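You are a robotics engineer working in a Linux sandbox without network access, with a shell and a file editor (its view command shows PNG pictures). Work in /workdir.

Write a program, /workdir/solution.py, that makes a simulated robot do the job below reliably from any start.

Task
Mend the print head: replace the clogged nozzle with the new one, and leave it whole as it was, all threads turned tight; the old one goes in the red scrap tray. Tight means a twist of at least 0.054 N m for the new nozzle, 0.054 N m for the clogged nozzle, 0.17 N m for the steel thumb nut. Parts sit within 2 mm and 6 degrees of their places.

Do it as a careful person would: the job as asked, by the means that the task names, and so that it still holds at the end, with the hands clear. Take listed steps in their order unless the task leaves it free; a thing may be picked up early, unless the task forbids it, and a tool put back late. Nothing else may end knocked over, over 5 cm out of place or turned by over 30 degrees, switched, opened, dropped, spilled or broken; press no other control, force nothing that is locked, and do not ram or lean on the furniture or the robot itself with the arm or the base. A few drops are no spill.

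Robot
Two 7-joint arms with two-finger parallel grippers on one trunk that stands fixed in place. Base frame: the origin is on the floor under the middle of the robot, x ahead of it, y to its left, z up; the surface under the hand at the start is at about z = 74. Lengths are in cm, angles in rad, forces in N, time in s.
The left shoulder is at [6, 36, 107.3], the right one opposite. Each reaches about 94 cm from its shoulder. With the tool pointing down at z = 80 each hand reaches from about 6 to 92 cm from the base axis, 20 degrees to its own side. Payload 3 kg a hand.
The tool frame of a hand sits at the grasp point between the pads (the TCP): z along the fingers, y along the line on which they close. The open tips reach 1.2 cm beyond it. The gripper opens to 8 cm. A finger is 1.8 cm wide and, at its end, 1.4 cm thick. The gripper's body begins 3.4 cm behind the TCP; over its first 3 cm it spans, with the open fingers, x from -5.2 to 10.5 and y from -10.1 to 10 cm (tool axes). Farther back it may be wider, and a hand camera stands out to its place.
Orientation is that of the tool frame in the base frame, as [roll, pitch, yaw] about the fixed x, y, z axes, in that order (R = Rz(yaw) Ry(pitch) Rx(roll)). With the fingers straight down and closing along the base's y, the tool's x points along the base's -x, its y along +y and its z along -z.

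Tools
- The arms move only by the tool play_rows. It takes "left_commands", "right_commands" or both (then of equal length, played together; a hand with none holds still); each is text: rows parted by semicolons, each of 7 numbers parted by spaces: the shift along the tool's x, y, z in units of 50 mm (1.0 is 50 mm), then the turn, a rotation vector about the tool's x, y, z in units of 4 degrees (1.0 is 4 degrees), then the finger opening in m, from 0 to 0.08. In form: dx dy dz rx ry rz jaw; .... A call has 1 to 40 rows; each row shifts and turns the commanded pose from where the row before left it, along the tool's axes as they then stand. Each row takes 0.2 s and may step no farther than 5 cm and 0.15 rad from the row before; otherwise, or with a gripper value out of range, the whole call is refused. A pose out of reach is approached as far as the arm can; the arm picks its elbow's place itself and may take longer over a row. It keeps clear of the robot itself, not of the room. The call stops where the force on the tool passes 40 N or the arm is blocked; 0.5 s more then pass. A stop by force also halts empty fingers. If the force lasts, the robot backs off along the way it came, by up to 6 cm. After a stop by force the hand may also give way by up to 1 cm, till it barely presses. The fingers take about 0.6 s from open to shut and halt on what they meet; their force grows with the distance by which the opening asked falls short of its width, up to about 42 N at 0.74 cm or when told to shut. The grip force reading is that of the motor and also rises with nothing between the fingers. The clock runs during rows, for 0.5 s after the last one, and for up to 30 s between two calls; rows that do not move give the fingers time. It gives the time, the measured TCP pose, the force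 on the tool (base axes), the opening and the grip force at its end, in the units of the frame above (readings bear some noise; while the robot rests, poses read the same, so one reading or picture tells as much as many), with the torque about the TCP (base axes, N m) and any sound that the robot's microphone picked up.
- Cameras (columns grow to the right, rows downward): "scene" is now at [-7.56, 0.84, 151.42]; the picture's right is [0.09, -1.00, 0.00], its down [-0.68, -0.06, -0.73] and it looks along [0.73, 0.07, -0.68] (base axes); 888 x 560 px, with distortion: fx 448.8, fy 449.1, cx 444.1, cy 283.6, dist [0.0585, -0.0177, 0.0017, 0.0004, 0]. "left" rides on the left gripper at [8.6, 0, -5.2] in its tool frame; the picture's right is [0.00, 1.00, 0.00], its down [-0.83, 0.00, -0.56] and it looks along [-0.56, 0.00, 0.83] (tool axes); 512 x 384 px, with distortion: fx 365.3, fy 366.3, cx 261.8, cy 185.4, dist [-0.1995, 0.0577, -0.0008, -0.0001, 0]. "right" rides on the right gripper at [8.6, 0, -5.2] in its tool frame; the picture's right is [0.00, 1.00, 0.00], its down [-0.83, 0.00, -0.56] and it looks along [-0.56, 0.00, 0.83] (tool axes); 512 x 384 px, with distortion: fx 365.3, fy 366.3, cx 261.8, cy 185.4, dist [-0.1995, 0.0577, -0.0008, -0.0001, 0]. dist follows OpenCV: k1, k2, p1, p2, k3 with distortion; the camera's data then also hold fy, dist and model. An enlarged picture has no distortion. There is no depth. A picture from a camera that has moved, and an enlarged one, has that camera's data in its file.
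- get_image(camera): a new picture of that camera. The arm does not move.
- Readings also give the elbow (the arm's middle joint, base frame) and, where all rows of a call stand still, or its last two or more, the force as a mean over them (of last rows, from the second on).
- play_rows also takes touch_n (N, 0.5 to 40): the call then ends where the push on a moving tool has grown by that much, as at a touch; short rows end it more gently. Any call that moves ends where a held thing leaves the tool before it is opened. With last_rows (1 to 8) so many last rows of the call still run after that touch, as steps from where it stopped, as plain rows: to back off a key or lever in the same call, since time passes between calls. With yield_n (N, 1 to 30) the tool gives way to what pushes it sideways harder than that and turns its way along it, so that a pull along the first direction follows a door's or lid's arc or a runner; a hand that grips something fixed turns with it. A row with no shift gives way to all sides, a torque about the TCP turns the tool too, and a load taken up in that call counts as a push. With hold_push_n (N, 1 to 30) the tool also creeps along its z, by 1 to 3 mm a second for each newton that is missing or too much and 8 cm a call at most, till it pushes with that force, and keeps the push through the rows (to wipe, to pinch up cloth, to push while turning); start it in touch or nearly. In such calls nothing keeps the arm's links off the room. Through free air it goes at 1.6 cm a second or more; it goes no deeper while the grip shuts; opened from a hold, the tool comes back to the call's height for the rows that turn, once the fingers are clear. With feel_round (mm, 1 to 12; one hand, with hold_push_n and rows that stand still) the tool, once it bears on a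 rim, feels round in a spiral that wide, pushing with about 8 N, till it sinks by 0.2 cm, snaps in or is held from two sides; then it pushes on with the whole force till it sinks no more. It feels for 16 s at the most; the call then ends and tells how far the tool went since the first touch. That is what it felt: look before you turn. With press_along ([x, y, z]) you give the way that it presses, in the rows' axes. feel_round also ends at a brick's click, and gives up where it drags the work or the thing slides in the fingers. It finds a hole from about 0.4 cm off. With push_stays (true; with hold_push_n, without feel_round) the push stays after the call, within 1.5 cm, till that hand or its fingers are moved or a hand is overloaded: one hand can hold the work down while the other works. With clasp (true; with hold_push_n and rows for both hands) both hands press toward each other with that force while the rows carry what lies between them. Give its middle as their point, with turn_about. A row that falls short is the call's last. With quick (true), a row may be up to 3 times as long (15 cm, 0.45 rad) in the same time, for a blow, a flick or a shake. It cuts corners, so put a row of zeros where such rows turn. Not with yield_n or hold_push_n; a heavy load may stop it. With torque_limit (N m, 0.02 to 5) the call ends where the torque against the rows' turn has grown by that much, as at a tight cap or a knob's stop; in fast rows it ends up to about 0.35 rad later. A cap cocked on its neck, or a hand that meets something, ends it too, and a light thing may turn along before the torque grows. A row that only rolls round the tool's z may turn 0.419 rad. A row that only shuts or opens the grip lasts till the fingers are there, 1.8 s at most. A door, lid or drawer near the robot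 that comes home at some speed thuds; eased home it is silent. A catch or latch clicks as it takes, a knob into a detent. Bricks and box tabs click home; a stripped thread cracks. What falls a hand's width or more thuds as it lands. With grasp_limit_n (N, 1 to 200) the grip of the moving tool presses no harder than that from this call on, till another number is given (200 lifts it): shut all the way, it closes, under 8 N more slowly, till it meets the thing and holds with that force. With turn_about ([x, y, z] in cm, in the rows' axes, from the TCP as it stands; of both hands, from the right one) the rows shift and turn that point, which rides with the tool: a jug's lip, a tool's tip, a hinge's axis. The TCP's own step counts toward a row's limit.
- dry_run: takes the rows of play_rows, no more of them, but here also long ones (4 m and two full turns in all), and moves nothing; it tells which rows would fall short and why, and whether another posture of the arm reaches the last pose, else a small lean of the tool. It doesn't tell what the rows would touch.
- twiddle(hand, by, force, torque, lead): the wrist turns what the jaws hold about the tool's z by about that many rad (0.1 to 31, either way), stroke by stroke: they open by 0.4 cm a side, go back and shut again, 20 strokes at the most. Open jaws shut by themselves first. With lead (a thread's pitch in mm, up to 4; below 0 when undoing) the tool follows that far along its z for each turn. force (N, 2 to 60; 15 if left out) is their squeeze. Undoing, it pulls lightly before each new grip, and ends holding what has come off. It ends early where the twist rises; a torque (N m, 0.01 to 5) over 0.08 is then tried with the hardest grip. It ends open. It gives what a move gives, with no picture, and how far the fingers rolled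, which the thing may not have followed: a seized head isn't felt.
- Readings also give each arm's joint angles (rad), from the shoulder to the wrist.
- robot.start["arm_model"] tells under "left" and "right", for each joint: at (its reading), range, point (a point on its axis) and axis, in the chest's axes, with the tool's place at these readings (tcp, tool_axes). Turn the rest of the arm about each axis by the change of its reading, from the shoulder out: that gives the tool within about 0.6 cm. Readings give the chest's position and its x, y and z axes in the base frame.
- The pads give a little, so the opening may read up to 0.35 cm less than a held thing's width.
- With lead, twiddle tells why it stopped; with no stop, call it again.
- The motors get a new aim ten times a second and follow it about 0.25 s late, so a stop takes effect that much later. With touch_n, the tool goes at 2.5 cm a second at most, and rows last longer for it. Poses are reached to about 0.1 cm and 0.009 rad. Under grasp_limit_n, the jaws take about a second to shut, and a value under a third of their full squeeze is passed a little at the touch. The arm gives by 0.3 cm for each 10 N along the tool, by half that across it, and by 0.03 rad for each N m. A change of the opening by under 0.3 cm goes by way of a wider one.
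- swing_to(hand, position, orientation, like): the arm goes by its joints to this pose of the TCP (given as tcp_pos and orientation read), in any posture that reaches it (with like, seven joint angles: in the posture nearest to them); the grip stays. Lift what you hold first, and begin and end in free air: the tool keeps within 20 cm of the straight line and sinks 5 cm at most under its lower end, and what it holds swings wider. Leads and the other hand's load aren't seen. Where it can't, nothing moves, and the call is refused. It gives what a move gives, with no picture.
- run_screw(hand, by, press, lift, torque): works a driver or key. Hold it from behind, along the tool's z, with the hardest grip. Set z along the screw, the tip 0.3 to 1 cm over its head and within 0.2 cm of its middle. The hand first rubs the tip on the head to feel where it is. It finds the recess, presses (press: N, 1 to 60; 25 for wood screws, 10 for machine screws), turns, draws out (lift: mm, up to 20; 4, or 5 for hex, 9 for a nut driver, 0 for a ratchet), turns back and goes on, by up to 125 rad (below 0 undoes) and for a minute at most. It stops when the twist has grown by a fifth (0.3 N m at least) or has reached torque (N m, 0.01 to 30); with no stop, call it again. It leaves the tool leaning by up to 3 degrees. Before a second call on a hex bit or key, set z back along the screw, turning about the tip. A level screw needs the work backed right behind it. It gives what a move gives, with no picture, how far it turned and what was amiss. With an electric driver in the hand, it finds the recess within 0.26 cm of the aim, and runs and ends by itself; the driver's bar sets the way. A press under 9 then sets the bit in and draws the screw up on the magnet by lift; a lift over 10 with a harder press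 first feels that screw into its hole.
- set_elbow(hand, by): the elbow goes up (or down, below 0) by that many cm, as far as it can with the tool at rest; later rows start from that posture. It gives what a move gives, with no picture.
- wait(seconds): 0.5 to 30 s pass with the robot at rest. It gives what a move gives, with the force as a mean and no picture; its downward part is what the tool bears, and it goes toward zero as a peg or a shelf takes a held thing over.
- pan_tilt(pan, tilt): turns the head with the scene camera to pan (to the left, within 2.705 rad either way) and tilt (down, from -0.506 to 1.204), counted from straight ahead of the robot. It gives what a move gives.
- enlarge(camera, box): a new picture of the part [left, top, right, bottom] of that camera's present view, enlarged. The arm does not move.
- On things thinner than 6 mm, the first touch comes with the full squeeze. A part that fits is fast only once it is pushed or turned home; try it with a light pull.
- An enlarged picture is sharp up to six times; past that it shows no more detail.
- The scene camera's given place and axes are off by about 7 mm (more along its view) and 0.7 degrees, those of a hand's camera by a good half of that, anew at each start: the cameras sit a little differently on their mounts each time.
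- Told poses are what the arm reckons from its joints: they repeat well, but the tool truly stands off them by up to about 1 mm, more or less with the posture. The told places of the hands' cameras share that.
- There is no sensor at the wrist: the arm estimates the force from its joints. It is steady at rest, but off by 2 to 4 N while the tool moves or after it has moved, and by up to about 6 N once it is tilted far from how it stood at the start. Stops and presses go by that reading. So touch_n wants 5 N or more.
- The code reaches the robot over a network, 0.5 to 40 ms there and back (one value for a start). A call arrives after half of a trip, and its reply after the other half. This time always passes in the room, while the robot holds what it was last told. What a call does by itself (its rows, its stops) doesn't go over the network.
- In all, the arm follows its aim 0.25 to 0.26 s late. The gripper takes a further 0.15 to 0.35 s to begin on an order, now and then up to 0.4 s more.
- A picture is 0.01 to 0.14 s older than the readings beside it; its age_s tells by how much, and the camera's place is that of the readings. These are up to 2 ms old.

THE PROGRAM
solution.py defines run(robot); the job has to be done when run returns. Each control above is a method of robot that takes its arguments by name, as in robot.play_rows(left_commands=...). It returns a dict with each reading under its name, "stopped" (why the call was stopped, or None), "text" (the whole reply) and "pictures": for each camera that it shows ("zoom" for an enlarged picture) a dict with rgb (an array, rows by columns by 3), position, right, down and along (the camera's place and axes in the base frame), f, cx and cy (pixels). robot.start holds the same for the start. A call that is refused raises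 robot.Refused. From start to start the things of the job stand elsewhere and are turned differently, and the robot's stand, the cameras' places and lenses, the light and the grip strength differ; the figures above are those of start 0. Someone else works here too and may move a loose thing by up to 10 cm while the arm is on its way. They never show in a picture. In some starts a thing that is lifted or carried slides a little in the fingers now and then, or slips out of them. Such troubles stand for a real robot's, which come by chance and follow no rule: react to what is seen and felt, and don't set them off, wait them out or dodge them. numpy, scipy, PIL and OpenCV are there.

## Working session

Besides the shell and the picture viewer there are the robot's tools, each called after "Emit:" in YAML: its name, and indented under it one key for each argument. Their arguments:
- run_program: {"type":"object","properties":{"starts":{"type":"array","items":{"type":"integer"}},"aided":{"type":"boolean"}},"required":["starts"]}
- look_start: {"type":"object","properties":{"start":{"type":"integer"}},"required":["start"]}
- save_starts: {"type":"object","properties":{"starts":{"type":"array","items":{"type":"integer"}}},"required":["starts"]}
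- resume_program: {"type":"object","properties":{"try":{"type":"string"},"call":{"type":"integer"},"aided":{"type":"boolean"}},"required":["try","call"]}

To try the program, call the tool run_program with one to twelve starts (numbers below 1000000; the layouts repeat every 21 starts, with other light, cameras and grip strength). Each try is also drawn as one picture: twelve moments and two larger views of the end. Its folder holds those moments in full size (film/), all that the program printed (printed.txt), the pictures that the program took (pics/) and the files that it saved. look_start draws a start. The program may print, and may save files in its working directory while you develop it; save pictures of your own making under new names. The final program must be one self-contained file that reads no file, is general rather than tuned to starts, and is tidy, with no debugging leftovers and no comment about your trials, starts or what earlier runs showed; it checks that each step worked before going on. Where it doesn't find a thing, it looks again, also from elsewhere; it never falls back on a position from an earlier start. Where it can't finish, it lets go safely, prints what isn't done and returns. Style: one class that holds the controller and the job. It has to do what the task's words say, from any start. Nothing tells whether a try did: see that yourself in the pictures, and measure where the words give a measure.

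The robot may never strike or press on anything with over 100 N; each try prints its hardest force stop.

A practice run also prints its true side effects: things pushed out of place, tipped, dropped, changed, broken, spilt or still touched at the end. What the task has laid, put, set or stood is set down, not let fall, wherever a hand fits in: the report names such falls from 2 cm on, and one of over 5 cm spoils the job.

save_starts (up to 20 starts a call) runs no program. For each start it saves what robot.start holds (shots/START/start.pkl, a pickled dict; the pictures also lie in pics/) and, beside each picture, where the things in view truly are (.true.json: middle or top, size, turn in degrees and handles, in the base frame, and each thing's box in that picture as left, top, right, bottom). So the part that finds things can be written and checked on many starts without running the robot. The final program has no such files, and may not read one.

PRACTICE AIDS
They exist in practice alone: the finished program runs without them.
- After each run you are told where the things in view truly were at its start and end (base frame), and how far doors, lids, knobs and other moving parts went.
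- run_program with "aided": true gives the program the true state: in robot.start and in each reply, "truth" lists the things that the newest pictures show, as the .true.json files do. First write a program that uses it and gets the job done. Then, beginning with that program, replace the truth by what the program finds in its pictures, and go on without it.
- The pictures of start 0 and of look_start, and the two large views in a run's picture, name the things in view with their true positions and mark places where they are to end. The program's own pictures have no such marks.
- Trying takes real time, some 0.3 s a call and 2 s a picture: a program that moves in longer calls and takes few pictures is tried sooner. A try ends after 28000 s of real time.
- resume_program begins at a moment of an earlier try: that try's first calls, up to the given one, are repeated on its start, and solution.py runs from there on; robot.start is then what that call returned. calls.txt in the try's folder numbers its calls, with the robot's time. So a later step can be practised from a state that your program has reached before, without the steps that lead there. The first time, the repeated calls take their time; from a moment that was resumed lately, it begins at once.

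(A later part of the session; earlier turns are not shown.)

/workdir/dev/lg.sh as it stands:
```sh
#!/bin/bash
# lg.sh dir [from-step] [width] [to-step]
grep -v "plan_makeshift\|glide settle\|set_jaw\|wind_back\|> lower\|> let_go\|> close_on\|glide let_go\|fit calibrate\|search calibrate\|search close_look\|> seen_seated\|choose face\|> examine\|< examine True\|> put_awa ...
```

Emit:
run_program:
  starts: [47,52,54,61,64,65,66,67,68,69]
  aided: true

```text
start 47: the program ran to its end; ended at 837 s after 449 calls; force stops 0; side effects: none; picture: runs/040_start47/film.png
truly, at the start (base frame, cm): cooling duct middle [61.0, -16.5, 81.2], turned -45.0 degrees; new nozzle middle [86.5, -19.0, 76.0], turned -90.0 degrees; silicone heater cover middle [60.1, -16.3, 80.7], turned -45.0 degrees; steel thumb nut middle [63.6, -19.8, 81.5], turned -45.0 degrees; clogged nozzle middle [60.1, -16.3, 80.4], turned -45.0 degrees; red scrap tray top [72.6, -10.5, 74.4], turned -67.0 degrees; leaflet middle [84.2, 4.2, 87.3], turned -44.0 degrees; red scrap tray middle [72.6, -10.5, 75.2], turned -67.0 degrees; printed plant pot middle [73.5, -45.3, 76.4], turned -45.0 degrees
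truly, at the end (base frame, cm): cooling duct middle [61.0, -16.5, 81.2], turned -45.0 degrees; new nozzle middle [60.1, -16.3, 80.4], turned -95.0 degrees; silicone heater cover middle [60.1, -16.3, 80.7], turned 7.0 degrees; steel thumb nut middle [63.6, -19.8, 81.5], turned 10.0 degrees; clogged nozzle middle [72.2, -9.9, 75.2], turned 109.0 degrees; red scrap tray top [72.7, -10.5, 74.4], turned -67.0 degrees
truly, parts that move: small shipping carton left top flap turns from 90 (shut) to 0 (open) degrees: 0 at the start, 0 to 0 on the way, 0 at the end; small shipping carton left wall turns from 90 (shut) to 0 (open) degrees: 2 at the start, 2 to 2 on the way, 2 at the end; small shipping carton front top flap turns from 90 (shut) to 0 (open) degrees: 0 at the start, 0 to 0 on the way, 0 at the end
{'drops': 4, 'injected': 2, 'finds': 6, 'misses': 1, 'parks': 4, 'setins': 8, 'presses': 1}
done #449 t837 real 759

start 52: the program ran to its end; ended at 1547 s after 732 calls; force stops 1, the hardest at 40 N; side effects: none; picture: runs/040_start52/film.png
truly, at the start (base frame, cm): cooling duct middle [76.4, 5.2, 81.2], turned -90.0 degrees; silicone heater cover middle [76.0, 6.0, 80.7], turned -90.0 degrees; steel thumb nut middle [76.0, 1.0, 81.5], turned -90.0 degrees; clogged nozzle middle [76.0, 6.0, 80.4], turned -90.0 degrees; red scrap tray top [77.0, 21.5, 74.4], turned -90.0 degrees; printed plant pot middle [65.0, -24.0, 76.4], turned -90.0 degrees; printed impeller middle [65.0, -33.0, 75.3], turned -70.0 degrees; shipping label middle [84.2, -29.3, 81.5], turned -45.0 degrees
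truly, at the end (base frame, cm): cooling duct middle [88.4, 14.8, 75.0], turned 88.0 degrees; new nozzle middle [76.0, 6.0, 80.4], turned -1.0 degrees; silicone heater cover middle [76.0, 6.0, 80.7], turned -151.0 degrees; steel thumb nut middle [76.0, 1.0, 81.5], turned 39.0 degrees; clogged nozzle middle [77.4, 21.6, 75.1], turned 150.0 degrees; red scrap tray top [77.0, 21.5, 74.4], turned -90.0 degrees
truly, parts that move: small shipping carton left bottom flap turns from 90 (shut) to 0 (open) degrees: 0 at the start, 0 to 0 on the way, 0 at the end; small shipping carton left wall turns from 90 (shut) to 0 (open) degrees: 2 at the start, 2 to 2 on the way, 2 at the end; small shipping carton left top flap turns from 90 (shut) to 0 (open) degrees: 0 at the start, 0 to 0 on the way, 0 at the end; small shipping carton front top flap turns from 90 (shut) to 0 (open) degrees: 0 at the start, 0 to 0 on the way, 0 at the end; small shipping carton front bottom flap turns from 90 (shut) to 0 (open) degrees: 0 at the start, 0 to 0 on the way, 0 at the end
{'drops': 3, 'injected': 3, 'finds': 13, 'misses': 2, 'parks': 10, 'setins': 13, 'makeshifts': 3}
done #732 t1546 real 1582

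start 54: the program ran to its end; ended at 1253 s after 560 calls; force stops 0; side effects: none; picture: runs/040_start54/film.png
truly, at the start (base frame, cm): cooling duct middle [68.0, -9.4, 81.2], turned -45.0 degrees; new nozzle middle [85.3, -11.5, 76.0], turned 30.0 degrees; silicone heater cover middle [67.2, -9.2, 80.7], turned -45.0 degrees; steel thumb nut middle [70.7, -12.7, 81.5], turned -45.0 degrees; clogged nozzle middle [67.2, -9.2, 80.4], turned -45.0 degrees; red scrap tray top [75.8, -3.2, 74.4], turned 131.0 degrees
truly, at the end (base frame, cm): cooling duct middle [68.0, -9.4, 81.2], turned -45.0 degrees; new nozzle middle [67.2, -9.2, 80.4], turned 25.0 degrees; silicone heater cover middle [67.2, -9.2, 80.7], turned -20.0 degrees; steel thumb nut middle [70.7, -12.7, 81.5], turned 19.0 degrees; clogged nozzle middle [74.6, -3.2, 75.2], turned 111.0 degrees; red scrap tray top [75.8, -3.2, 74.4], turned 131.0 degrees
truly, parts that move: small shipping carton left top flap turns from 90 (shut) to 0 (open) degrees: 0 at the start, 0 to 0 on the way, 0 at the end; small shipping carton left wall turns from 90 (shut) to 0 (open) degrees: 2 at the start, 2 to 2 on the way, 2 at the end; small shipping carton front top flap turns from 90 (shut) to 0 (open) degrees: 0 at the start, 0 to 0 on the way, 0 at the end
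{'drops': 3, 'injected': 3, 'finds': 10, 'misses': 2, 'parks': 8, 'setins': 10, 'makeshifts': 1}
done #560 t1253 real 1381

start 61: the program ran to its end; ended at 909 s after 552 calls; force stops 0; side effects: none; picture: runs/040_start61/film.png
truly, at the start (base frame, cm): cooling duct middle [75.1, -2.3, 81.2], turned -45.0 degrees; new nozzle middle [68.6, -8.3, 76.0], turned 176.0 degrees; silicone heater cover middle [74.2, -2.1, 80.7], turned -45.0 degrees; steel thumb nut middle [77.8, -5.7, 81.5], turned -45.0 degrees; clogged nozzle middle [74.2, -2.1, 80.4], turned -45.0 degrees; red scrap tray top [64.0, 9.5, 74.4], turned -45.0 degrees; red scrap tray middle [64.0, 9.5, 75.2], turned -45.0 degrees
truly, at the end (base frame, cm): cooling duct middle [82.7, -16.4, 75.0], turned -30.0 degrees; new nozzle middle [79.2, 10.5, 74.7], turned -19.0 degrees; silicone heater cover middle [71.1, -14.5, 75.1], turned -45.0 degrees; steel thumb nut middle [60.4, -1.8, 74.9], turned -4.0 degrees; clogged nozzle middle [63.4, 9.3, 75.2], turned 131.0 degrees; red scrap tray top [64.0, 9.6, 74.4], turned -45.0 degrees
truly, parts that move: small shipping carton left wall turns from 90 (shut) to 0 (open) degrees: 2 at the start, 2 to 2 on the way, 2 at the end; small shipping carton left bottom flap turns from 90 (shut) to 0 (open) degrees: 0 at the start, 0 to 0 on the way, 0 at the end; small shipping carton left top flap turns from 90 (shut) to 0 (open) degrees: 0 at the start, 0 to 0 on the way, 0 at the end
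FAILED put on the new nozzle #548 RuntimeError('the new nozzle does not go into its seat')
{'drops': 2, 'injected': 2, 'finds': 11, 'parks': 14, 'setins': 12, 'reach': 41}

start 64: the program ran to its end; ended at 1386 s after 566 calls; force stops 0; side effects: none; picture: runs/040_start64/film.png
truly, at the start (base frame, cm): cooling duct middle [76.4, 5.2, 81.2], turned -90.0 degrees; new nozzle middle [66.4, 17.8, 76.0], turned -64.0 degrees; silicone heater cover middle [76.0, 6.0, 80.7], turned -90.0 degrees; steel thumb nut middle [76.0, 1.0, 81.5], turned -90.0 degrees; clogged nozzle middle [76.0, 6.0, 80.4], turned -90.0 degrees; red scrap tray top [77.0, 21.5, 74.4], turned -90.0 degrees; printed plant pot middle [65.0, -24.0, 76.4], turned -90.0 degrees; red scrap tray middle [77.0, 21.5, 75.2], turned -90.0 degrees; printed impeller middle [65.0, -33.0, 75.3], turned -70.0 degrees; shipping label middle [84.2, -29.3, 81.5], turned -45.0 degrees
truly, at the end (base frame, cm): cooling duct middle [76.5, 5.3, 81.2], turned -90.0 degrees; new nozzle middle [76.0, 6.0, 80.4], turned -70.0 degrees; silicone heater cover middle [76.0, 6.0, 80.7], turned -85.0 degrees; steel thumb nut middle [94.9, -20.4, 75.1], turned -34.0 degrees; clogged nozzle middle [76.7, 22.1, 75.2], turned 150.0 degrees; red scrap tray top [77.0, 21.5, 74.4], turned -90.0 degrees
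truly, parts that move: small shipping carton left bottom flap turns from 90 (shut) to 0 (open) degrees: 0 at the start, 0 to 0 on the way, 0 at the end; small shipping carton left wall turns from 90 (shut) to 0 (open) degrees: 2 at the start, 2 to 2 on the way, 2 at the end; small shipping carton left top flap turns from 90 (shut) to 0 (open) degrees: 0 at the start, 0 to 0 on the way, 0 at the end; small shipping carton front bottom flap turns from 90 (shut) to 0 (open) degrees: 0 at the start, 0 to 0 on the way, 0 at the end; small shipping carton front top flap turns from 90 (shut) to 0 (open) degrees: 0 at the start, 0 to 0 on the way, 0 at the end
FAILED put on the thumb nut #562 RuntimeError('the thumb nut was not found')
{'drops': 2, 'injected': 2, 'finds': 4, 'parks': 5, 'setins': 6}

start 65: the program ran to its end; ended at 1060 s after 490 calls; force stops 0; side effects: none; picture: runs/040_start65/film.png
truly, at the start (base frame, cm): cooling duct middle [76.4, -9.8, 81.2], turned -90.0 degrees; new nozzle middle [92.1, -30.4, 76.0], turned -131.0 degrees; silicone heater cover middle [76.0, -9.0, 80.7], turned -90.0 degrees; steel thumb nut middle [76.0, -14.0, 81.5], turned -90.0 degrees; clogged nozzle middle [76.0, -9.0, 80.4], turned -90.0 degrees; red scrap tray top [77.0, 6.5, 74.4], turned -90.0 degrees; printed plant pot middle [65.0, -39.0, 76.4], turned -90.0 degrees; printed impeller middle [65.0, -48.0, 75.3], turned -70.0 degrees; red scrap tray middle [77.0, 6.5, 75.2], turned -90.0 degrees; shipping label middle [84.2, -44.3, 81.5], turned -45.0 degrees; small shipping carton left bottom flap middle [64.5, -63.0, 74.8], turned to 0.0 degrees (shut 90.0, open 0.0)
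truly, at the end (base frame, cm): cooling duct middle [76.4, -9.8, 81.2], turned -90.0 degrees; new nozzle middle [76.0, -9.0, 80.4], turned -134.0 degrees; silicone heater cover middle [76.0, -9.0, 80.7], turned 124.0 degrees; steel thumb nut middle [76.0, -14.0, 81.5], turned 125.0 degrees; clogged nozzle middle [76.6, 6.8, 75.2], turned 90.0 degrees; red scrap tray top [77.0, 6.5, 74.4], turned -90.0 degrees; printed plant pot middle [65.0, -39.0, 76.4], turned -90.0 degrees
truly, parts that move: small shipping carton left bottom flap turns from 90 (shut) to 0 (open) degrees: 0 at the start, 0 to 0 on the way, 0 at the end; small shipping carton left top flap turns from 90 (shut) to 0 (open) degrees: 0 at the start, 0 to 0 on the way, 0 at the end; small shipping carton left wall turns from 90 (shut) to 0 (open) degrees: 2 at the start, 2 to 2 on the way, 2 at the end; small shipping carton front top flap turns from 90 (shut) to 0 (open) degrees: 0 at the start, 0 to 0 on the way, 0 at the end
{'drops': 3, 'injected': 1, 'finds': 6, 'parks': 5, 'setins': 7, 'presses': 1}
done #490 t1060 real 1209

start 66: the program ran to its end; ended at 840 s after 433 calls; force stops 0; side effects: none; picture: runs/040_start66/film.png
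truly, at the start (base frame, cm): cooling duct middle [76.4, -4.8, 81.2], turned -90.0 degrees; new nozzle middle [71.4, -13.8, 76.0], turned 158.0 degrees; silicone heater cover middle [76.0, -4.0, 80.7], turned -90.0 degrees; steel thumb nut middle [76.0, -9.0, 81.5], turned -90.0 degrees; clogged nozzle middle [76.0, -4.0, 80.4], turned -90.0 degrees; red scrap tray top [77.0, 11.5, 74.4], turned -90.0 degrees; printed plant pot middle [65.0, -34.0, 76.4], turned -90.0 degrees; printed impeller middle [65.0, -43.0, 75.3], turned -70.0 degrees; red scrap tray middle [77.0, 11.5, 75.2], turned -90.0 degrees
truly, at the end (base frame, cm): cooling duct middle [76.4, -4.8, 81.2], turned -90.0 degrees; new nozzle middle [76.0, -4.0, 80.4], turned 120.0 degrees; silicone heater cover middle [76.0, -4.0, 80.7], turned -74.0 degrees; steel thumb nut middle [76.0, -9.0, 81.5], turned 84.0 degrees; clogged nozzle middle [76.5, 12.0, 75.2], turned 90.0 degrees; red scrap tray top [77.0, 11.5, 74.4], turned -90.0 degrees; printed plant pot middle [65.0, -34.0, 76.4], turned -90.0 degrees; printed impeller middle [65.0, -43.0, 75.3], turned -70.0 degrees
truly, parts that move: small shipping carton left wall turns from 90 (shut) to 0 (open) degrees: 2 at the start, 2 to 2 on the way, 2 at the end; small shipping carton left bottom flap turns from 90 (shut) to 0 (open) degrees: 0 at the start, 0 to 0 on the way, 0 at the end; small shipping carton left top flap turns from 90 (shut) to 0 (open) degrees: 0 at the start, 0 to 0 on the way, 0 at the end; small shipping carton front bottom flap turns from 90 (shut) to 0 (open) degrees: 0 at the start, 0 to 0 on the way, 0 at the end
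{'drops': 2, 'injected': 3, 'finds': 5, 'parks': 6, 'setins': 8}
done #433 t840 real 880

start 67: the program ran to its end; ended at 804 s after 386 calls; force stops 0; side effects: none; picture: runs/040_start67/film.png
truly, at the start (base frame, cm): cooling duct middle [76.4, 0.2, 81.2], turned -90.0 degrees; new nozzle middle [73.1, -13.8, 76.0], turned 25.0 degrees; silicone heater cover middle [76.0, 1.0, 80.7], turned -90.0 degrees; steel thumb nut middle [76.0, -4.0, 81.5], turned -90.0 degrees; clogged nozzle middle [76.0, 1.0, 80.4], turned -90.0 degrees; red scrap tray top [77.0, 16.5, 74.4], turned -90.0 degrees; printed plant pot middle [65.0, -29.0, 76.4], turned -90.0 degrees; printed impeller middle [65.0, -38.0, 75.3], turned -70.0 degrees; red scrap tray middle [77.0, 16.5, 75.2], turned -90.0 degrees; shipping label middle [84.2, -34.3, 81.5], turned -45.0 degrees; label feeder middle [86.1, -32.4, 77.7], turned -45.0 degrees; small shipping carton left bottom flap middle [64.5, -53.0, 74.8], turned to 0.0 degrees (shut 90.0, open 0.0); small shipping carton left wall middle [73.0, -53.0, 74.8], turned to 2.0 degrees (shut 90.0, open 0.0)
truly, at the end (base frame, cm): cooling duct middle [76.4, 0.2, 81.2], turned -90.0 degrees; new nozzle middle [76.0, 1.0, 80.4], turned 24.0 degrees; silicone heater cover middle [76.0, 1.0, 80.7], turned -88.0 degrees; steel thumb nut middle [76.0, -4.0, 81.5], turned -51.0 degrees; clogged nozzle middle [76.9, 15.6, 75.2], turned -58.0 degrees; red scrap tray top [77.0, 16.5, 74.4], turned -90.0 degrees; printed impeller middle [65.0, -38.0, 75.3], turned -70.0 degrees; printed plant pot middle [65.0, -29.0, 76.4], turned -90.0 degrees
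truly, parts that move: small shipping carton left bottom flap turns from 90 (shut) to 0 (open) degrees: 0 at the start, 0 to 0 on the way, 0 at the end; small shipping carton left wall turns from 90 (shut) to 0 (open) degrees: 2 at the start, 2 to 2 on the way, 2 at the end; small shipping carton left top flap turns from 90 (shut) to 0 (open) degrees: 0 at the start, 0 to 0 on the way, 0 at the end
{'drops': 3, 'injected': 3, 'finds': 4, 'parks': 4, 'setins': 6, 'makeshifts': 1}
done #386 t804 real 896

start 68: the program ran to its end; ended at 652 s after 329 calls; force stops 0; side effects: none; picture: runs/040_start68/film.png
truly, at the start (base frame, cm): cooling duct middle [61.0, -16.5, 81.2], turned -45.0 degrees; new nozzle middle [86.5, -19.0, 76.0], turned -90.0 degrees; silicone heater cover middle [60.1, -16.3, 80.7], turned -45.0 degrees; steel thumb nut middle [63.6, -19.8, 81.5], turned -45.0 degrees; clogged nozzle middle [60.1, -16.3, 80.4], turned -45.0 degrees; red scrap tray top [72.6, -10.5, 74.4], turned -67.0 degrees; printed plant pot middle [73.5, -45.3, 76.4], turned -45.0 degrees; leaflet middle [84.2, 4.2, 87.3], turned -44.0 degrees
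truly, at the end (base frame, cm): cooling duct middle [61.0, -16.5, 81.2], turned -45.0 degrees; new nozzle middle [60.1, -16.3, 80.4], turned -105.0 degrees; silicone heater cover middle [60.1, -16.3, 80.7], turned 20.0 degrees; steel thumb nut middle [63.6, -19.8, 81.5], turned 2.0 degrees; clogged nozzle middle [72.0, -10.4, 75.1], turned 110.0 degrees; red scrap tray top [72.6, -10.5, 74.4], turned -67.0 degrees
truly, parts that move: small shipping carton left top flap turns from 90 (shut) to 0 (open) degrees: 0 at the start, 0 to 0 on the way, 0 at the end; small shipping carton left wall turns from 90 (shut) to 0 (open) degrees: 2 at the start, 2 to 2 on the way, 2 at the end; small shipping carton front top flap turns from 90 (shut) to 0 (open) degrees: 0 at the start, 0 to 0 on the way, 0 at the end
{'parks': 3, 'setins': 4}
done #329 t652 real 629

start 69: the program ran to its end; ended at 676 s after 343 calls; force stops 0; side effects: none; picture: runs/040_start69/film.png
truly, at the start (base frame, cm): cooling duct middle [76.4, 0.2, 81.2], turned -90.0 degrees; new nozzle middle [77.0, -10.9, 76.0], turned 80.0 degrees; silicone heater cover middle [76.0, 1.0, 80.7], turned -90.0 degrees; steel thumb nut middle [76.0, -4.0, 81.5], turned -90.0 degrees; clogged nozzle middle [76.0, 1.0, 80.4], turned -90.0 degrees; red scrap tray top [77.0, 16.5, 74.4], turned -90.0 degrees; printed plant pot middle [65.0, -29.0, 76.4], turned -90.0 degrees; printed impeller middle [65.0, -38.0, 75.3], turned -70.0 degrees; shipping label middle [84.2, -34.3, 81.5], turned -45.0 degrees; label feeder middle [86.1, -32.4, 77.7], turned -45.0 degrees; red scrap tray middle [77.0, 16.5, 75.2], turned -90.0 degrees; small shipping carton left bottom flap middle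 [64.5, -53.0, 74.8], turned to 0.0 degrees (shut 90.0, open 0.0)
truly, at the end (base frame, cm): cooling duct middle [76.5, 0.3, 81.2], turned -90.0 degrees; new nozzle middle [76.0, 1.0, 80.4], turned 79.0 degrees; silicone heater cover middle [76.0, 1.0, 80.7], turned -28.0 degrees; steel thumb nut middle [76.0, -4.0, 81.5], turned -31.0 degrees; clogged nozzle middle [76.0, 17.1, 75.2], turned 104.0 degrees; red scrap tray top [77.0, 16.6, 74.4], turned -90.0 degrees; printed impeller middle [65.0, -38.0, 75.3], turned -70.0 degrees; printed plant pot middle [65.0, -29.0, 76.4], turned -90.0 degrees
truly, parts that move: small shipping carton left bottom flap turns from 90 (shut) to 0 (open) degrees: 0 at the start, 0 to 0 on the way, 0 at the end; small shipping carton left wall turns from 90 (shut) to 0 (open) degrees: 2 at the start, 2 to 2 on the way, 2 at the end; small shipping carton left top flap turns from 90 (shut) to 0 (open) degrees: 0 at the start, 0 to 0 on the way, 0 at the end
{'drops': 1, 'injected': 1, 'finds': 1, 'parks': 3, 'setins': 4}
done #343 t676 real 749
```

```bash
cd /workdir && dev/lg.sh 040_start52 7 200 | head -120
```

```text
== 7 put on the DUCT #517 t1068 real 1129
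 choose plan_grasp 292 left [65.0 -6.4 76.0] yaw -90 pitch 0 roll 0 cost 0.0 room [3. 0.8 3. ] spare 7.1
 choose plan_grasp 90 left [65.0 -6.4 76.0] yaw -90 pitch 0 roll 0 cost 0.0 room [3. 0.8 3. ] spare 7.1
 fit look DUCT v520 0.9 [65.1 -7.2 75.0] yaw -90 tilt 0.0 TRUE ([65.0, -7.3, 75.0], -90.0, 0)
 search verify DUCT 0.73
 choose plan_grasp 90 left [65.1 -6.4 76.0] yaw -90 pitch 0 roll 0 cost 0.0 room [3. 0.8 3. ] spare 7.1
 fit look DUCT v523 0.9 [65.0 -7.2 75.0] yaw -90 tilt 0.0 TRUE ([65.0, -7.3, 75.0], -90.0, 0)
 search verify DUCT 0.73
 choose set_in 1 left [76.5 6.0 82.2] yaw -90 pitch 0 roll -0 cost 0.0 room [1.5 7.0 3. ] spare 4.0
 fit check_load DUCT v530 0.8 [76.5 5.3 83.9] yaw -90 tilt 1.3 TRUE ([76.5, 5.4, 83.9], -90.0, 0)
 fit seen_seated DUCT v537 0.9 [76.5 5.2 81.1] yaw -90 tilt 0.6 TRUE ([76.5, 5.3, 81.2], -90.0, 0)
 < set_in True
== 8 put on the NUT #537 t1093 real 1146
 choose plan_grasp 262 left [74.7 -0.7 76.1] yaw -87 pitch 20 roll -10 cost 20.9 room [-0.1 0.1 1. ] spare 0.6
 choose plan_grasp 58 left [74.7 -1.0 76.1] yaw -87 pitch 20 roll -10 cost 20.2 room [0.1 0.1 0.8] spare 0.4
 fit look NUT v540 0.7 [74.7 -0.7 75.4 ] yaw -172 tilt 153.5 TRUE ([74.7, -0.8, 75.4], 6.0, 155)
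 search verify NUT 0.40
 choose plan_grasp 58 left [74.7 -0.6 76.1] yaw -94 pitch 20 roll -10 cost 20.5 room [-0.0 0.1 0.8] spare 1.6
 MAKESHIFT left [74.7 -0.7 76.2] [-93.9 20. -10. ] open 3.2 cost 7.0 [0.0 0.2 0.9]
 #542 t1108 travel pick_up [73.95, -0.93, 80.2] F [0.8, 0.5, 0.9] w 3.1 T 0.1 stopped in row 2 (left hand): the force on the tool passed its limit at 40 N (the readings are from after the stop); the c
 > miss #542 t1108 NUT
 < pick_up False
 > find #543 t1110 NUT
 stance NUT [546, 548] 0.0 [77.2 1.4 82.4] yaw -220 tilt 90.0 TRUE ([74.7, -0.8, 75.4], 6.0, 155)
 < examine False
 scan NUT v550 45 ['0.5 [75.5 -1.3 75.1] yaw -190 tilt 64.0 TRUE ([74.7, -0.8, 75.4], 6.0, 155)
 scan NUT v551 15 ['0.3 [75.2 -1.2 75.1] yaw 30 tilt 64.0 TRUE ([74.7, -0.8, 75.4], 6.0, 155)
 scan NUT v552 13 ['0.3 [74.9 -1.1 74.9] yaw 90 tilt 180.0 TRUE ([74.7, -0.8, 75.4], 6.0, 155)
 scan NUT v553 14 ['0.4 [74.9 -1.1 74.9] yaw 90 tilt 180.0 TRUE ([74.7, -0.8, 75.4], 6.0, 155)
 scan NUT v554 17 ['0.4 [74.9 -1.1 74.9] yaw 90 tilt 180.0 TRUE ([74.7, -0.8, 75.4], 6.0, 155)
 scan NUT v555 2 ['0.3 [72.9 1.6 75.8 ] yaw 90 tilt 90.0 TRUE ([74.7, -0.8, 75.4], 6.0, 155)
 stance NUT [557, 559] 0.7 [74.8 -0.7 75.3] yaw -168 tilt 153.4 TRUE ([74.7, -0.8, 75.4], 6.0, 155)
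 choose plan_grasp 58 left [74.7 -1.0 76.1] yaw -87 pitch 20 roll -10 cost 23.7 room [0.1 0.1 0.8] spare 0.5
 fit look NUT v562 0.7 [74.7 -0.7 75.3] yaw -171 tilt 153.4 TRUE ([74.7, -0.8, 75.4], 6.0, 155)
 search verify NUT 0.44
 choose plan_grasp 58 left [74.7 -0.6 76.1] yaw -94 pitch 20 roll -10 cost 24.3 room [-0.0 0.1 0.8] spare 1.6
 MAKESHIFT left [74.7 -1.2 76.2] [-83.8 20. -10. ] open 3.2 cost 9.3 [0.1 0.1 1.1]
 fit look NUT v565 0.6 [74.8 -0.7 75.3] yaw -174 tilt 153.4 TRUE ([74.7, -0.8, 75.4], 6.0, 155)
 search verify NUT 0.46
 < lower 1.10
 > miss #568 t1184 NUT
 < pick_up False
 > find #569 t1186 NUT
 stance NUT [572, 575] 0.1 [78.1 1.4 82.4] yaw -201 tilt 64.0 TRUE ([74.7, -0.8, 75.4], 6.0, 155)
 < examine False
 scan NUT v577 45 ['0.5 [74.6 -1. 75.5] yaw -90 tilt 0.0 TRUE ([74.7, -0.8, 75.4], 6.0, 155)
 scan NUT v578 6 ['0.4 [74.9 -1.1 74.9] yaw -90 tilt 0.0 TRUE ([74.7, -0.8, 75.4], 6.0, 155)
 scan NUT v579 19 ['0.4 [74.9 -1.1 74.9] yaw -90 tilt 0.0 TRUE ([74.7, -0.8, 75.4], 6.0, 155)
 scan NUT v580 8 ['0.4 [74.9 -1.1 74.9] yaw -90 tilt 0.0 TRUE ([74.7, -0.8, 75.4], 6.0, 155)
 scan NUT v581 20 ['0.3 [89.2 -11.9 75.1] yaw 50 tilt 64.0 TRUE ([74.7, -0.8, 75.4], 6.0, 155)
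 stance NUT [585, 588] 0.8 [74.8 -0.7 75.3] yaw -168 tilt 153.6 TRUE ([74.7, -0.8, 75.4], 6.0, 155)
 choose plan_grasp 262 right [74.7 -1.1 76.0] yaw 94 pitch -10 roll 10 cost 26.0 room [-0.2 0.1 1.9] spare 6.7
 choose plan_grasp 73 right [74.7 -0.9 76.0] yaw 94 pitch -15 roll 10 cost 24.1 room [0.0 0.1 1.5 ] spare 7.0
 fit look NUT v593 0.8 [74.6 -0.8 75.3] yaw -173 tilt 153.6 TRUE ([74.7, -0.8, 75.4], 6.0, 155)
 search verify NUT 0.65
 choose plan_grasp 64 right [74.6 -0.7 76.0] yaw 90 pitch -15 roll 10 cost 24.0 room [-0.0 0.1 1.3] spare 7.3
 MAKESHIFT right [74.5 -1.3 76.2] [89.5 -20. 10. ] open 3.2 cost 8.4 [0.3 0.2 0.7]
 fit look NUT v596 0.8 [74.7 -0.8 75.3] yaw -172 tilt 153.6 TRUE ([74.7, -0.8, 75.4], 6.0, 155)
 search verify NUT 0.62
 < set_in False
 > park #602 t1280
 choose park 3600 right [70.9 -7.1 76.2] yaw 90 pitch -20 roll 10 cost 4.7 room [3. 0.2 1.4] spare 13.4
 < lower 0.28
 < park False
 > find #607 t1288 NUT
 scan NUT v610 45 ['0.6 [71.0 -7.7 74.9] yaw -90 tilt 0.0 TRUE ([71.1, -7.5, 74.9], -10.0, 180)
 scan NUT v611 5 ['0.4 [71.0 -7.5 74.9] yaw 90 tilt 180.0 TRUE ([71.1, -7.5, 74.9], -10.0, 180)
 stance NUT [613, 615] 0.7 [71.1 -7.5 74.8] yaw -270 tilt 180.0 TRUE ([71.1, -7.5, 74.9], -10.0, 180)
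 choose plan_grasp 1512 left [71.1 -7.5 75.6] yaw -10 pitch -30 roll 0 cost 16.1 room [1.9 0.0 3. ] spare 8.3
 choose plan_grasp 90 left [71.0 -7.5 75.6] yaw -15 pitch -30 roll 0 cost 15.7 room [1.1 0.0 3. ] spare 8.5
 fit look NUT v619 0.7 [71.3 -7.5 74.8] yaw -270 tilt 180.0 TRUE ([71.1, -7.5, 74.9], -10.0, 180)
 search verify NUT 0.40
 choose plan_grasp 90 left [71.2 -7.5 75.6] yaw -15 pitch -30 roll 0 cost 15.7 room [0.9 0.0 3. ] spare 8.4
 fit look NUT v622 0.6 [71.5 -7.6 74.8] yaw -270 tilt 180.0 TRUE ([71.1, -7.5, 74.9], -10.0, 180)
 search verify NUT 0.47
 choose set_in 36 None
 < set_in False
 > park #627 t1332
 choose park 10800 left [71.7 -7.0 75.8 ] yaw -140 pitch 35 roll 0 cost 16.9 room [3. 0.2 3. ] spare 3.0
 < lower -0.31
 < park False
 > find #631 t1350 NUT
 scan NUT v634 45 ['0.3 [71.1 -6.8 74.9] yaw -90 tilt 0.0 TRUE ([71.3, -7.1, 75.1], 5.0, 64)
 scan NUT v635 4 ['0.3 [71.4 -7.1 75.1] yaw -50 tilt 64.0 TRUE ([71.3, -7.1, 75.1], 5.0, 64)
 scan NUT v638 9 ['0.3 [78.5 1.2 77.7] yaw -90 tilt 0.0 TRUE ([71.3, -7.1, 75.1], 5.0, 64)
 stance NUT [641, 643] 0.8 [71.3 -7.0 75.1] yaw -38 tilt 64.0 TRUE ([71.3, -7.1, 75.1], 5.0, 64)
 choose plan_grasp 348 left [71.7 -6.6 76.1] yaw -143 pitch -20 roll -10 cost 2.0 room [0.9 0.1 1.2] spare 1.6
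 choose plan_grasp 86 left [71.7 -6.6 76.1] yaw -143 pitch -20 roll -10 cost 2.0 room [0.9 0.1 1.2] spare 1.6
 fit look NUT v646 0.8 [71.3 -7.1 75.1] yaw -37 tilt 64.0 TRUE ([71.3, -7.1, 75.1], 5.0, 64)
 search verify NUT 0.47
 choose plan_grasp 86 left [71.7 -6.6 76.1] yaw -142 pitch -20 roll -10 cost 2.0 room [0.9 0.1 1.1] spare 1.7
 fit look NUT v649 0.7 [71.3 -7.1 75.1] yaw -34 tilt 64.0 TRUE ([71.3, -7.1, 75.1], 5.0, 64)
 search verify NUT 0.41
 choose set_in 36 left [75.6 0.5 82.9] yaw -130 pitch 44 roll -0 cost 0.0 room [1.0 7.4 2.2] spare 3.9
 fit check_load NUT v658 0.7 [76.0 1.1 83.0] yaw -25 tilt 1.8 TRUE ([76.0, 1.1, 83.0], 39.0, 1)
 fit seen_seated NUT v665 0.7 [76.0 1.1 82.0] yaw -90 tilt 0.4 TRUE ([76.0, 1.0, 82.0], 39.0, 0)
 < set_in True
 > tighten #665 t1410 NUT
 fit seen_seated NUT v730 0.8 [76.0 1.0 81.5] yaw -90 tilt 0.8 TRUE ([76.0, 1.0, 81.5], 39.0, 0)
 < tighten True
== 9 clear the hands #730 t1542 real 1580
```

```bash
cd /workdir && dev/lg.sh 040_start61 5 330 | head -60
```

```text
== 5 put on the NEW #146 t330 real 412
 choose plan_grasp 9504 right [68.5 -8.4 77.4] yaw 70 pitch 0 roll 0 cost 0.0 room [2.2 2.3 3. ] spare 11.6
 fit look NEW v150 0.8 [68.5 -8.3 75.9] yaw -90 tilt 0.0 TRUE ([68.6, -8.3, 76.0], 176.0, 0)
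 search verify NEW 0.45
 fit look NEW v153 0.8 [68.6 -8.3 75.9] yaw -90 tilt 0.0 TRUE ([68.6, -8.3, 76.0], 176.0, 0)
 search verify NEW 0.48
 choose set_in 36 right [74.2 -2.1 82.7] yaw 80 pitch -0 roll 0 cost 0.0 room [0.9 7.5 3. ] spare 4.5
 INJECT NEW [71.5 -5.1 83.5]
 DROPPED #160 {'NEW': array([73.34, -3.15, 83.6 ])}
 < set_in False
 > find #160 t353 NEW
 stance NEW [163, 165] 0.1 [73.7 -7.1 80.7] yaw -172 tilt 28.9 TRUE ([70.0, -6.8, 74.7], 134.0, 90)
 < examine False
 scan NEW v167 4 ['0.5 [69.7 -6.9 74.6] yaw -50 tilt 90.0 TRUE ([70.0, -6.8, 74.7], 134.0, 90)
 scan NEW v168 1 ['0.5 [69.8 -6.8 74.6] yaw -50 tilt 90.0'] TRUE ([70.0, -6.8, 74.7], 134.0, 90)
 stance NEW [170, 172] 0.8 [69.9 -6.8 74.7] yaw -138 tilt 90.0 TRUE ([70.0, -6.8, 74.7], 134.0, 90)
 choose plan_grasp 56 right [70.3 -6.4 75.5] yaw 222 pitch 0 roll 0 cost 3.3 room [0.7 0.4 3. ] spare 8.9
 choose plan_grasp 78 right [70.3 -6.4 75.5] yaw 222 pitch 0 roll 0 cost 3.3 room [0.7 0.4 3. ] spare 8.9
 fit look NEW v175 0.9 [69.9 -6.8 74.7] yaw -136 tilt 90.0 TRUE ([70.0, -6.8, 74.7], 134.0, 90)
 search verify NEW 0.50
 choose plan_grasp 78 right [70.4 -6.4 75.6] yaw 224 pitch 0 roll 5 cost 3.8 room [0.8 0.2 3. ] spare 8.3
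 fit look NEW v178 0.8 [69.9 -6.8 74.7] yaw -136 tilt 90.0 TRUE ([70.0, -6.8, 74.7], 134.0, 90)
 search verify NEW 0.54
 choose set_in 36 right [73.5 -2.7 81.8] yaw 220 pitch 90 roll 0 cost 1.5 room [0.4 1.7 3. ] spare 14.9
 #186 t396 travel set_in [70.37, -6.52, 83.6] F [-2.5, -0.6, -1.1] w 1.3 T -0.3 {'right hand out of reach, approached as far as the arm can': 'row 14 (row 14: joint 2, 5 at its end (1 is at the shoulder); short by 0.1 cm and 0.052 rad)'}
 fit check_load NEW v189 0.7 [71.2 -5.9 82.9] yaw -55 tilt 23.0 TRUE ([71.3, -5.9, 83.0], 178.0, 23)
 #193 t404 glide lower [70.39, -6.72, 82.5] F [-2.3, -0.3, -0.2] w 1.3 T -0.1 {'right hand out of reach, approached as far as the arm can': 'row 8 (row 8: joint 2, 5 at its end (1 is at the shoulder); short by 0.5 cm and 0.017 rad)'}
 < lower 1.17
 fit check_load NEW v198 0.7 [72.2 -5.2 84.1] yaw -54 tilt 21.4 TRUE ([72.3, -5.2, 84.2], 179.0, 21)
 #202 t414 glide lower [71.39, -6.04, 83.6] F [-1.2, 0.2, 0.2] w 1.3 T -0.1 {'right hand out of reach, approached as far as the arm can': 'row 8 (row 8: joint 2, 5 at its end (1 is at the shoulder); short by 0.5 cm and 0.017 rad)'}
 < lower 2.26
 fit check_load NEW v207 0.8 [73.0 -4.6 85.0] yaw -53 tilt 19.3 TRUE ([73.1, -4.6, 85.1], -180.0, 20)
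 #211 t422 glide lower [72.53, -5.18, 84.4] F [-2.2, -0.9, -1.1] w 1.3 T -0.0 {'right hand out of reach, approached as far as the arm can': 'row 8 (row 8: joint 2, 5 at its end (1 is at the shoulder); short by 0.5 cm and 0.017 rad)'}
 < lower 2.97
 fit check_load NEW v216 0.8 [73.7 -4.0 85.6] yaw -52 tilt 18.3 TRUE ([73.8, -4.0, 85.8], -179.0, 19)
 #220 t430 glide lower [73.04, -4.88, 85.0] F [-2.5, -0.3, -0.9] w 1.3 T -0.1 {'right hand out of reach, approached as far as the arm can': 'row 8 (row 8: joint 2, 5 at its end (1 is at the shoulder); short by 0.5 cm and 0.017 rad)'}
 < lower 3.64
 fit check_load NEW v225 0.8 [74.2 -3.6 86.2] yaw -52 tilt 17.8 TRUE ([74.3, -3.6, 86.4], -179.0, 18)
 #229 t439 glide lower [73.42, -4.38, 85.6] F [-1.7, 0.1, -1.1] w 1.3 T -0.1 {'right hand out of reach, approached as far as the arm can': 'row 8 (row 8: joint 2, 5 at its end (1 is at the shoulder); short by 0.5 cm and 0.017 rad)'}
 < lower 4.22
 fit check_load NEW v234 0.8 [74.6 -3.4 86.8] yaw -52 tilt 17.1 TRUE ([74.7, -3.4, 87.0], -178.0, 17)
 #238 t447 glide lower [73.73, -4.46, 86.2] F [-2.2, -0.1, -0.1] w 1.3 T -0.2 {'right hand out of reach, approached as far as the arm can': 'row 8 (row 8: joint 2, 5 at its end (1 is at the shoulder); short by 0.5 cm and 0.017 rad)'}
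 < lower 4.79
 fit check_load NEW v243 0.8 [75.0 -3.1 87.1] yaw -51 tilt 16.5 TRUE ([75.0, -3.2, 87.4], -178.0, 17)
 #247 t455 glide lower [74.29, -3.9, 86.5] F [-1.8, -0.2, 0.2] w 1.3 T -0.1 {'right hand out of reach, approached as far as the arm can': 'row 8 (row 8: joint 2, 5 at its end (1 is at the shoulder); short by 0.5 cm and 0.017 rad)'}
 < lower 5.02
 fit check_load NEW v252 0.8 [75.1 -2.9 87.5] yaw -51 tilt 16.3 TRUE ([75.2, -3.0, 87.8], -178.0, 16)
 #256 t464 glide lower [74.14, -4.19, 87.0] F [-0.6, -1.6, -0.5] w 1.3 T 0.0 {'right hand out of reach, approached as far as the arm can': 'row 8 (row 8: joint 2, 5 at its end (1 is at the shoulder); short by 0.5 cm and 0.017 rad)'}
 < lower 5.51
 < set_in False
 > park #257 t465
 choose park 3600 right [55.1 3.5 75.6] yaw 220 pitch 0 roll 0 cost 15.6 room [2.8 0.5 3. ] spare 16.7
 INJECT NEW [57.9 2.5 78.6]
 #258 t472 travel lower_load [55.11, 0.23, 86.4] F [-2.1, -1.9, 0.8] w 0.0 T -0.1 {'heard': 'thud'}
 DROPPED #259 {'NEW': array([54.84, -0.13, 85.5])}
 < park False
 > find #260 t475 NEW
 scan NEW v265 1 ['0.3 [62.0 3.7 74.6] yaw -150 tilt 90.0'] TRUE ([62.8, 3.1, 75.7], 96.0, 143)
 scan NEW v266 1 ['0.3 [61.9 4.1 74.6] yaw -150 tilt 90.0'] TRUE ([62.8, 3.1, 75.7], 96.0, 143)
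 stance NEW [269, 271] 0.7 [62.8 3.0 75.7] yaw -76 tilt 142.8 TRUE ([62.8, 3.1, 75.7], 96.0, 143)
```

```bash
cd /workdir && dev/lg.sh 040_start64 8 200 | head -70
```

```text
== 8 put on the NUT #263 t556 real 662
 choose plan_grasp 1512 left [74.0 -4.0 75.6] yaw -140 pitch 50 roll 0 cost 13.7 room [1.0 0.1 1.3] spare 3.0
 choose plan_grasp 72 left [74.1 -3.9 75.6] yaw -140 pitch 50 roll 0 cost 13.6 room [0.9 0.1 1.2] spare 3.0
 fit look NUT v266 0.9 [74.3 -3.6 74.9] yaw -270 tilt 180.0 TRUE ([74.4, -3.8, 74.9], 46.0, 180)
 search verify NUT 0.45
 choose plan_grasp 72 left [74.2 -3.8 75.6] yaw -140 pitch 50 roll 0 cost 13.6 room [0.8 0.1 1.2] spare 3.0
 fit look NUT v269 0.8 [74.4 -3.6 74.9] yaw -270 tilt 180.0 TRUE ([74.4, -3.8, 74.9], 46.0, 180)
 search verify NUT 0.53
 choose set_in 36 None
 < set_in False
 > park #274 t573
 choose park 10800 left [71.4 -6.2 75.8] yaw -10 pitch -25 roll 0 cost 15.9 room [1.0 0.3 3. ] spare 8.1
 INJECT NUT [66.3 -3.0 80.6]
 DROPPED #276 {'NUT': array([67.09, -3.53, 79.8])}
 < park False
 > find #277 t588 NUT
 scan NUT v280 45 ['0.6 [67.3 -3.8 74.9] yaw -90 tilt 0.0 TRUE ([67.5, -3.9, 74.9], 136.0, 180)
 scan NUT v281 7 ['0.4 [67.4 -3.7 74.9] yaw 90 tilt 180.0 TRUE ([67.5, -3.9, 74.9], 136.0, 180)
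 stance NUT [287, 289] 0.7 [67.4 -3.8 74.9] yaw -270 tilt 180.0 TRUE ([67.5, -3.9, 74.9], 136.0, 180)
 choose plan_grasp 1512 left [67.5 -3.8 75.7 ] yaw -30 pitch -30 roll 0 cost 12.7 room [1.1 0.1 3. ] spare 13.7
 choose plan_grasp 90 left [67.4 -3.8 75.7 ] yaw -30 pitch -30 roll 0 cost 12.3 room [1.1 0.1 3. ] spare 13.7
 fit look NUT v292 0.7 [67.4 -3.8 74.9] yaw -270 tilt 180.0 TRUE ([67.5, -3.9, 74.9], 136.0, 180)
 search verify NUT 0.43
 choose plan_grasp 90 left [67.4 -3.8 75.7 ] yaw -30 pitch -30 roll 0 cost 12.3 room [1.1 0.1 3. ] spare 13.7
 fit look NUT v295 0.8 [67.6 -3.9 74.9] yaw -270 tilt 180.0 TRUE ([67.5, -3.9, 74.9], 136.0, 180)
 search verify NUT 0.42
 choose set_in 36 None
 < set_in False
 > park #301 t637
 choose park 10800 left [71.6 -7.1 75.8] yaw -140 pitch 35 roll 0 cost 16.9 room [3. 0.2 3. ] spare 3.1
 < park False
 > find #305 t655 NUT
 scan NUT v308 45 ['0.4 [71.2 -7.5 75.1] yaw -50 tilt 64.0 TRUE ([71.3, -7.5, 75.1], -104.0, 60)
 scan NUT v309 3 ['0.3 [71.2 -7.5 75.1] yaw -50 tilt 64.0 TRUE ([71.3, -7.5, 75.1], -104.0, 60)
 scan NUT v310 7 ['0.3 [72.7 0.8 74.9] yaw -90 tilt 0.0 TRUE ([71.3, -7.5, 75.1], -104.0, 60)
 scan NUT v311 20 ['0.4 [79.5 1.2 75.7] yaw -90 tilt 64.0 TRUE ([71.3, -7.5, 75.1], -104.0, 60)
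 stance NUT [315, 317] 0.1 [79.4 1.8 75.8] yaw 53 tilt 64.0 TRUE ([71.3, -7.5, 75.1], -104.0, 60)
 < examine False
 stance NUT [319, 321] 0.7 [71.2 -7.5 75.1] yaw -36 tilt 64.0 TRUE ([71.3, -7.5, 75.1], -104.0, 60)
 choose plan_grasp 348 left [71.6 -7.1 76.1] yaw -144 pitch -20 roll -10 cost 2.0 room [1.0 0.1 2.1] spare 1.4
 choose plan_grasp 86 left [71.6 -7.1 76.1] yaw -144 pitch -20 roll -10 cost 2.0 room [1.0 0.1 2.1] spare 1.4
 fit look NUT v324 0.8 [71.1 -7.5 75.1] yaw -37 tilt 64.0 TRUE ([71.3, -7.5, 75.1], -104.0, 60)
 search verify NUT 0.38
 choose plan_grasp 86 left [71.5 -7.1 76.1] yaw -145 pitch -15 roll -10 cost 2.1 room [1.0 0.1 2.5] spare 2.2
 fit look NUT v327 0.6 [71.1 -7.6 75.1] yaw -37 tilt 64.0 TRUE ([71.3, -7.5, 75.1], -104.0, 60)
 search verify NUT 0.45
 choose set_in 36 left [75.5 0.6 82.9] yaw -130 pitch 49 roll -0 cost 0.0 room [0.9 7.3 3. ] spare 3.8
 fit check_load NUT v337 0.7 [75.9 1.2 83.0] yaw -23 tilt 1.9 TRUE ([76.0, 1.2, 83.1], -104.0, 2)
 fit seen_seated NUT v344 0.3 [75.9 1.0 82.0] yaw -90 tilt 0.4 TRUE ([94.9, -20.4, 75.1], -34.0, 60)
 < seen_seated False
 < set_in False
 > find #344 t729 NUT
 stance NUT [348, 350] 0.1 [77.3 1.2 82.3] yaw -215 tilt 118.8 TRUE ([94.9, -20.4, 75.1], -34.0, 60)
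 < examine False
 scan NUT v353 45 ['0.3 [74.4 0.6 75.7] yaw -190 tilt 64.0 TRUE ([94.9, -20.4, 75.1], -34.0, 60)
 stance NUT [360, 362] 0.0 [79.3 0.8 76.6] yaw -157 tilt 64.0 TRUE ([94.9, -20.4, 75.1], -34.0, 60)
 < examine False
 scan NUT v365 5 ['0.4 [76.1 1.0 77.9] yaw -170 tilt 90.0 TRUE ([94.9, -20.4, 75.1], -34.0, 60)
 scan NUT v366 9 ['0.4 [76.1 1.0 77.9] yaw -170 tilt 90.0 TRUE ([94.9, -20.4, 75.1], -34.0, 60)
 scan NUT v367 8 ['0.4 [76.1 1.0 77.9] yaw -170 tilt 90.0 TRUE ([94.9, -20.4, 75.1], -34.0, 60)
 scan NUT v369 11 ['0.4 [76.2 1.1 77.9] yaw -170 tilt 90.0 TRUE ([94.9, -20.4, 75.1], -34.0, 60)
 stance NUT [371, 373] 0.1 [76.4 0.7 75.9] yaw 70 tilt 152.6 TRUE ([94.9, -20.4, 75.1], -34.0, 60)
 < examine False
 stance NUT [375, 377] 0.1 [76.4 0.8 76.0] yaw 71 tilt 153.7 TRUE ([94.9, -20.4, 75.1], -34.0, 60)
 < examine False
 stance NUT [379, 381] 0.2 [76.5 0.8 75.3] yaw -10 tilt 28.0 TRUE ([94.9, -20.4, 75.1], -34.0, 60)
 < examine False
 stance NUT [383, 385] 0.1 [76.3 0.7 75.8] yaw 71 tilt 153.8 TRUE ([94.9, -20.4, 75.1], -34.0, 60)
 < examine False
 stance NUT [387, 389] 0.2 [80.2 1.7 75.0] yaw 72 tilt 64.0 TRUE ([94.9, -20.4, 75.1], -34.0, 60)
```

```bash
cd /workdir && grep -n "#54[0-3]" runs/040_start52/log.txt | cut -c1-600; sed -n '/^== 8/,/#543/p' runs/040_start52/log.txt | cut -c1-260; grep -n "^ *\(53[6-9]\|54[0-3]\)\b" runs/040_start52/calls.txt | cut -c1-900; dev/lg.sh 040_start52 1 200 2 | head -40
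```

```text
581:   #542 t1108 travel pick_up [73.95, -0.93, 80.23] F [0.8, 0.5, 0.9] w 3.12 T 0.18 stopped in row 2 (left hand): the force on the tool passed its limit at 40 N (the readings are from after the stop); the commanded pose is now the measured one 
582:  > miss #542 t1108 thumb nut
585:  > find #543 t1110 thumb nut
== 8 put on the thumb nut #537 t1093 real 1146
  > pick_up #537 t1093 thumb nut
    choose plan_grasp 262 left [74.74 -0.78 76.13] yaw -87 pitch 20 roll -10 cost 20.98 room [-0.1   0.16  1.  ] spare 0.6 0.2s
    choose plan_grasp 58 left [74.78 -1.06 76.13] yaw -87 pitch 20 roll -10 cost 20.22 room [0.16 0.15 0.82] spare 0.4 0.1s
      search close_look thumb nut 0.44
      fit look thumb nut v540 0.74 moved [-0.03  0.08  0.  ] [74.79 -0.7  75.4 ] yaw -172 tilt 153.5 TRUE ([74.7, -0.8, 75.4], 6.0, 155)
      fit look thumb nut v540 0.76 moved [-0.04 -0.03  0.  ] [74.81 -0.7  75.4 ] yaw -175 tilt 153.5 TRUE ([74.7, -0.8, 75.4], 6.0, 155)
      search verify thumb nut 0.40
    choose plan_grasp 58 left [74.73 -0.69 76.13] yaw -94 pitch 20 roll -10 cost 20.57 room [-0.07  0.16  0.88] spare 1.6 0.1s
    MAKESHIFT left [74.7  -0.74 76.25] [-93.95  20.   -10.  ] open 3.2 cost 7.0 [0.06 0.26 0.91]
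   #542 t1108 travel pick_up [73.95, -0.93, 80.23] F [0.8, 0.5, 0.9] w 3.12 T 0.18 stopped in row 2 (left hand): the force on the tool passed its limit at 40 N (the readings are from after the stop); the commanded pose is now the measured one 
  > miss #542 t1108 thumb nut
  < miss False
  < pick_up False
  > find #543 t1110 thumb nut
536:536 1092.9 s play_rows
537:537 1092.9 s enlarge
538:538 1095.5 s play_rows
539:539 1097.3 s play_rows
540:540 1097.3 s enlarge
541:541 1107.3 s play_rows
542:542 1108.5 s play_rows
543:543 1110.0 s play_rows
== 1 take off the NUT #46 t119 real 328
 > unscrew #46 t119 NUT
 > park #98 t237
 choose park 14400 left [71.0 -6.3 75.9] yaw -70 pitch -0 roll 0 cost 4.7 room [1.1 0.6 1.2] spare 2.3
 INJECT NUT [75.2 -0.1 85.4]
 #99 t242 travel lower_load [74.03, -2.05, 84.2] F [2.2, 1.0, 0.8] w 0.0 T 0.0 {'heard': 'thud'}
 DROPPED #100 {'NUT': array([74.07, -2.1 , 83.7])}
 < park False
 > find #101 t245 NUT
 scan NUT v104 45 ['0.4 [75.4 -1.3 75.1] yaw -170 tilt 64.0 TRUE ([74.7, -0.8, 75.4], 6.0, 155)
 scan NUT v105 20 ['0.4 [75.4 -1.3 75.1] yaw -170 tilt 64.0 TRUE ([74.7, -0.8, 75.4], 6.0, 155)
 scan NUT v106 14 ['0.3 [75.8 -1.3 75.1] yaw -190 tilt 64.0 TRUE ([74.7, -0.8, 75.4], 6.0, 155)
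 scan NUT v107 23 ['0.4 [75.4 -1.3 75.1] yaw -170 tilt 64.0 TRUE ([74.7, -0.8, 75.4], 6.0, 155)
 scan NUT v109 30 ['0.4 [75.9 -1.3 75.1] yaw -190 tilt 64.0 TRUE ([74.7, -0.8, 75.4], 6.0, 155)
 stance NUT [111, 113] 0.7 [74.8 -0.7 75.4 ] yaw -168 tilt 153.5 TRUE ([74.7, -0.8, 75.4], 6.0, 155)
 < put_away True
== 2 take off the DUCT #113 t288 real 518
```

```bash
cd /workdir && grep -n "^ *\(33[7-9]\|34[0-4]\)\b" runs/040_start64/calls.txt | cut -c1-700; sed -n '/v337/,/#344/p' runs/040_start64/log.txt | cut -c1-260; cat lab/t9.py
```

```text
337:337 721.3 s enlarge
338:338 722.8 s play_rows
339:339 723.5 s play_rows
340:340 724.3 s play_rows
341:341 726.0 s play_rows
342:342 727.5 s play_rows
343:343 729.0 s play_rows
344:344 729.1 s enlarge
      fit check_load thumb nut v337 0.78 moved [ 0.03  0.16 -0.  ] [75.97  1.25 83.04] yaw -23 tilt 1.9 TRUE ([76.0, 1.2, 83.1], -104.0, 2)
      load [75.85  1.18 83.02] yaw -23 tilt 7.5
  < check_load True
      fit check_head print head v337 0.80 moved [0.04 0.05 0.  ] [75.94  6.08 78.25] yaw -90 tilt 0.0 TRUE None
  > lower #340 t724
   #341 t726 glide lower [75.64, 0.44, 82.95] F [-0.3, -1.2, -3.6] w 2.34 T -0.09 TOUCH 
  < lower 0.07484885602511326
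  > let_go #341 t726
  > seen_seated #343 t729 thumb nut
      fit seen_seated thumb nut v344 0.34 moved [ 0.01 -0.   -0.05] [75.96  1.08 82.04] yaw -90 tilt 0.4 TRUE ([94.9, -20.4, 75.1], -34.0, 60)
  < seen_seated False
  < set_in False
  > find #344 t729 thumb nut
exec(open('/workdir/lab/lib.py').read())
ims=[]
for a in sys.argv[1:]:
    run,n=a.split(':'); run=glob.glob('runs/0*'+run.replace('/','_start'))[-1]
    v=V(f'{run}/view_{n}.pkl'); ims.append(cv2.resize(np.ascontiguousarray(v.rgb[...,::-1]),(480,int(480*v.rgb.shape[0]/v.rgb.shape[1])),interpolation=cv2.INTER_AREA))
sheet(ims,3)
```

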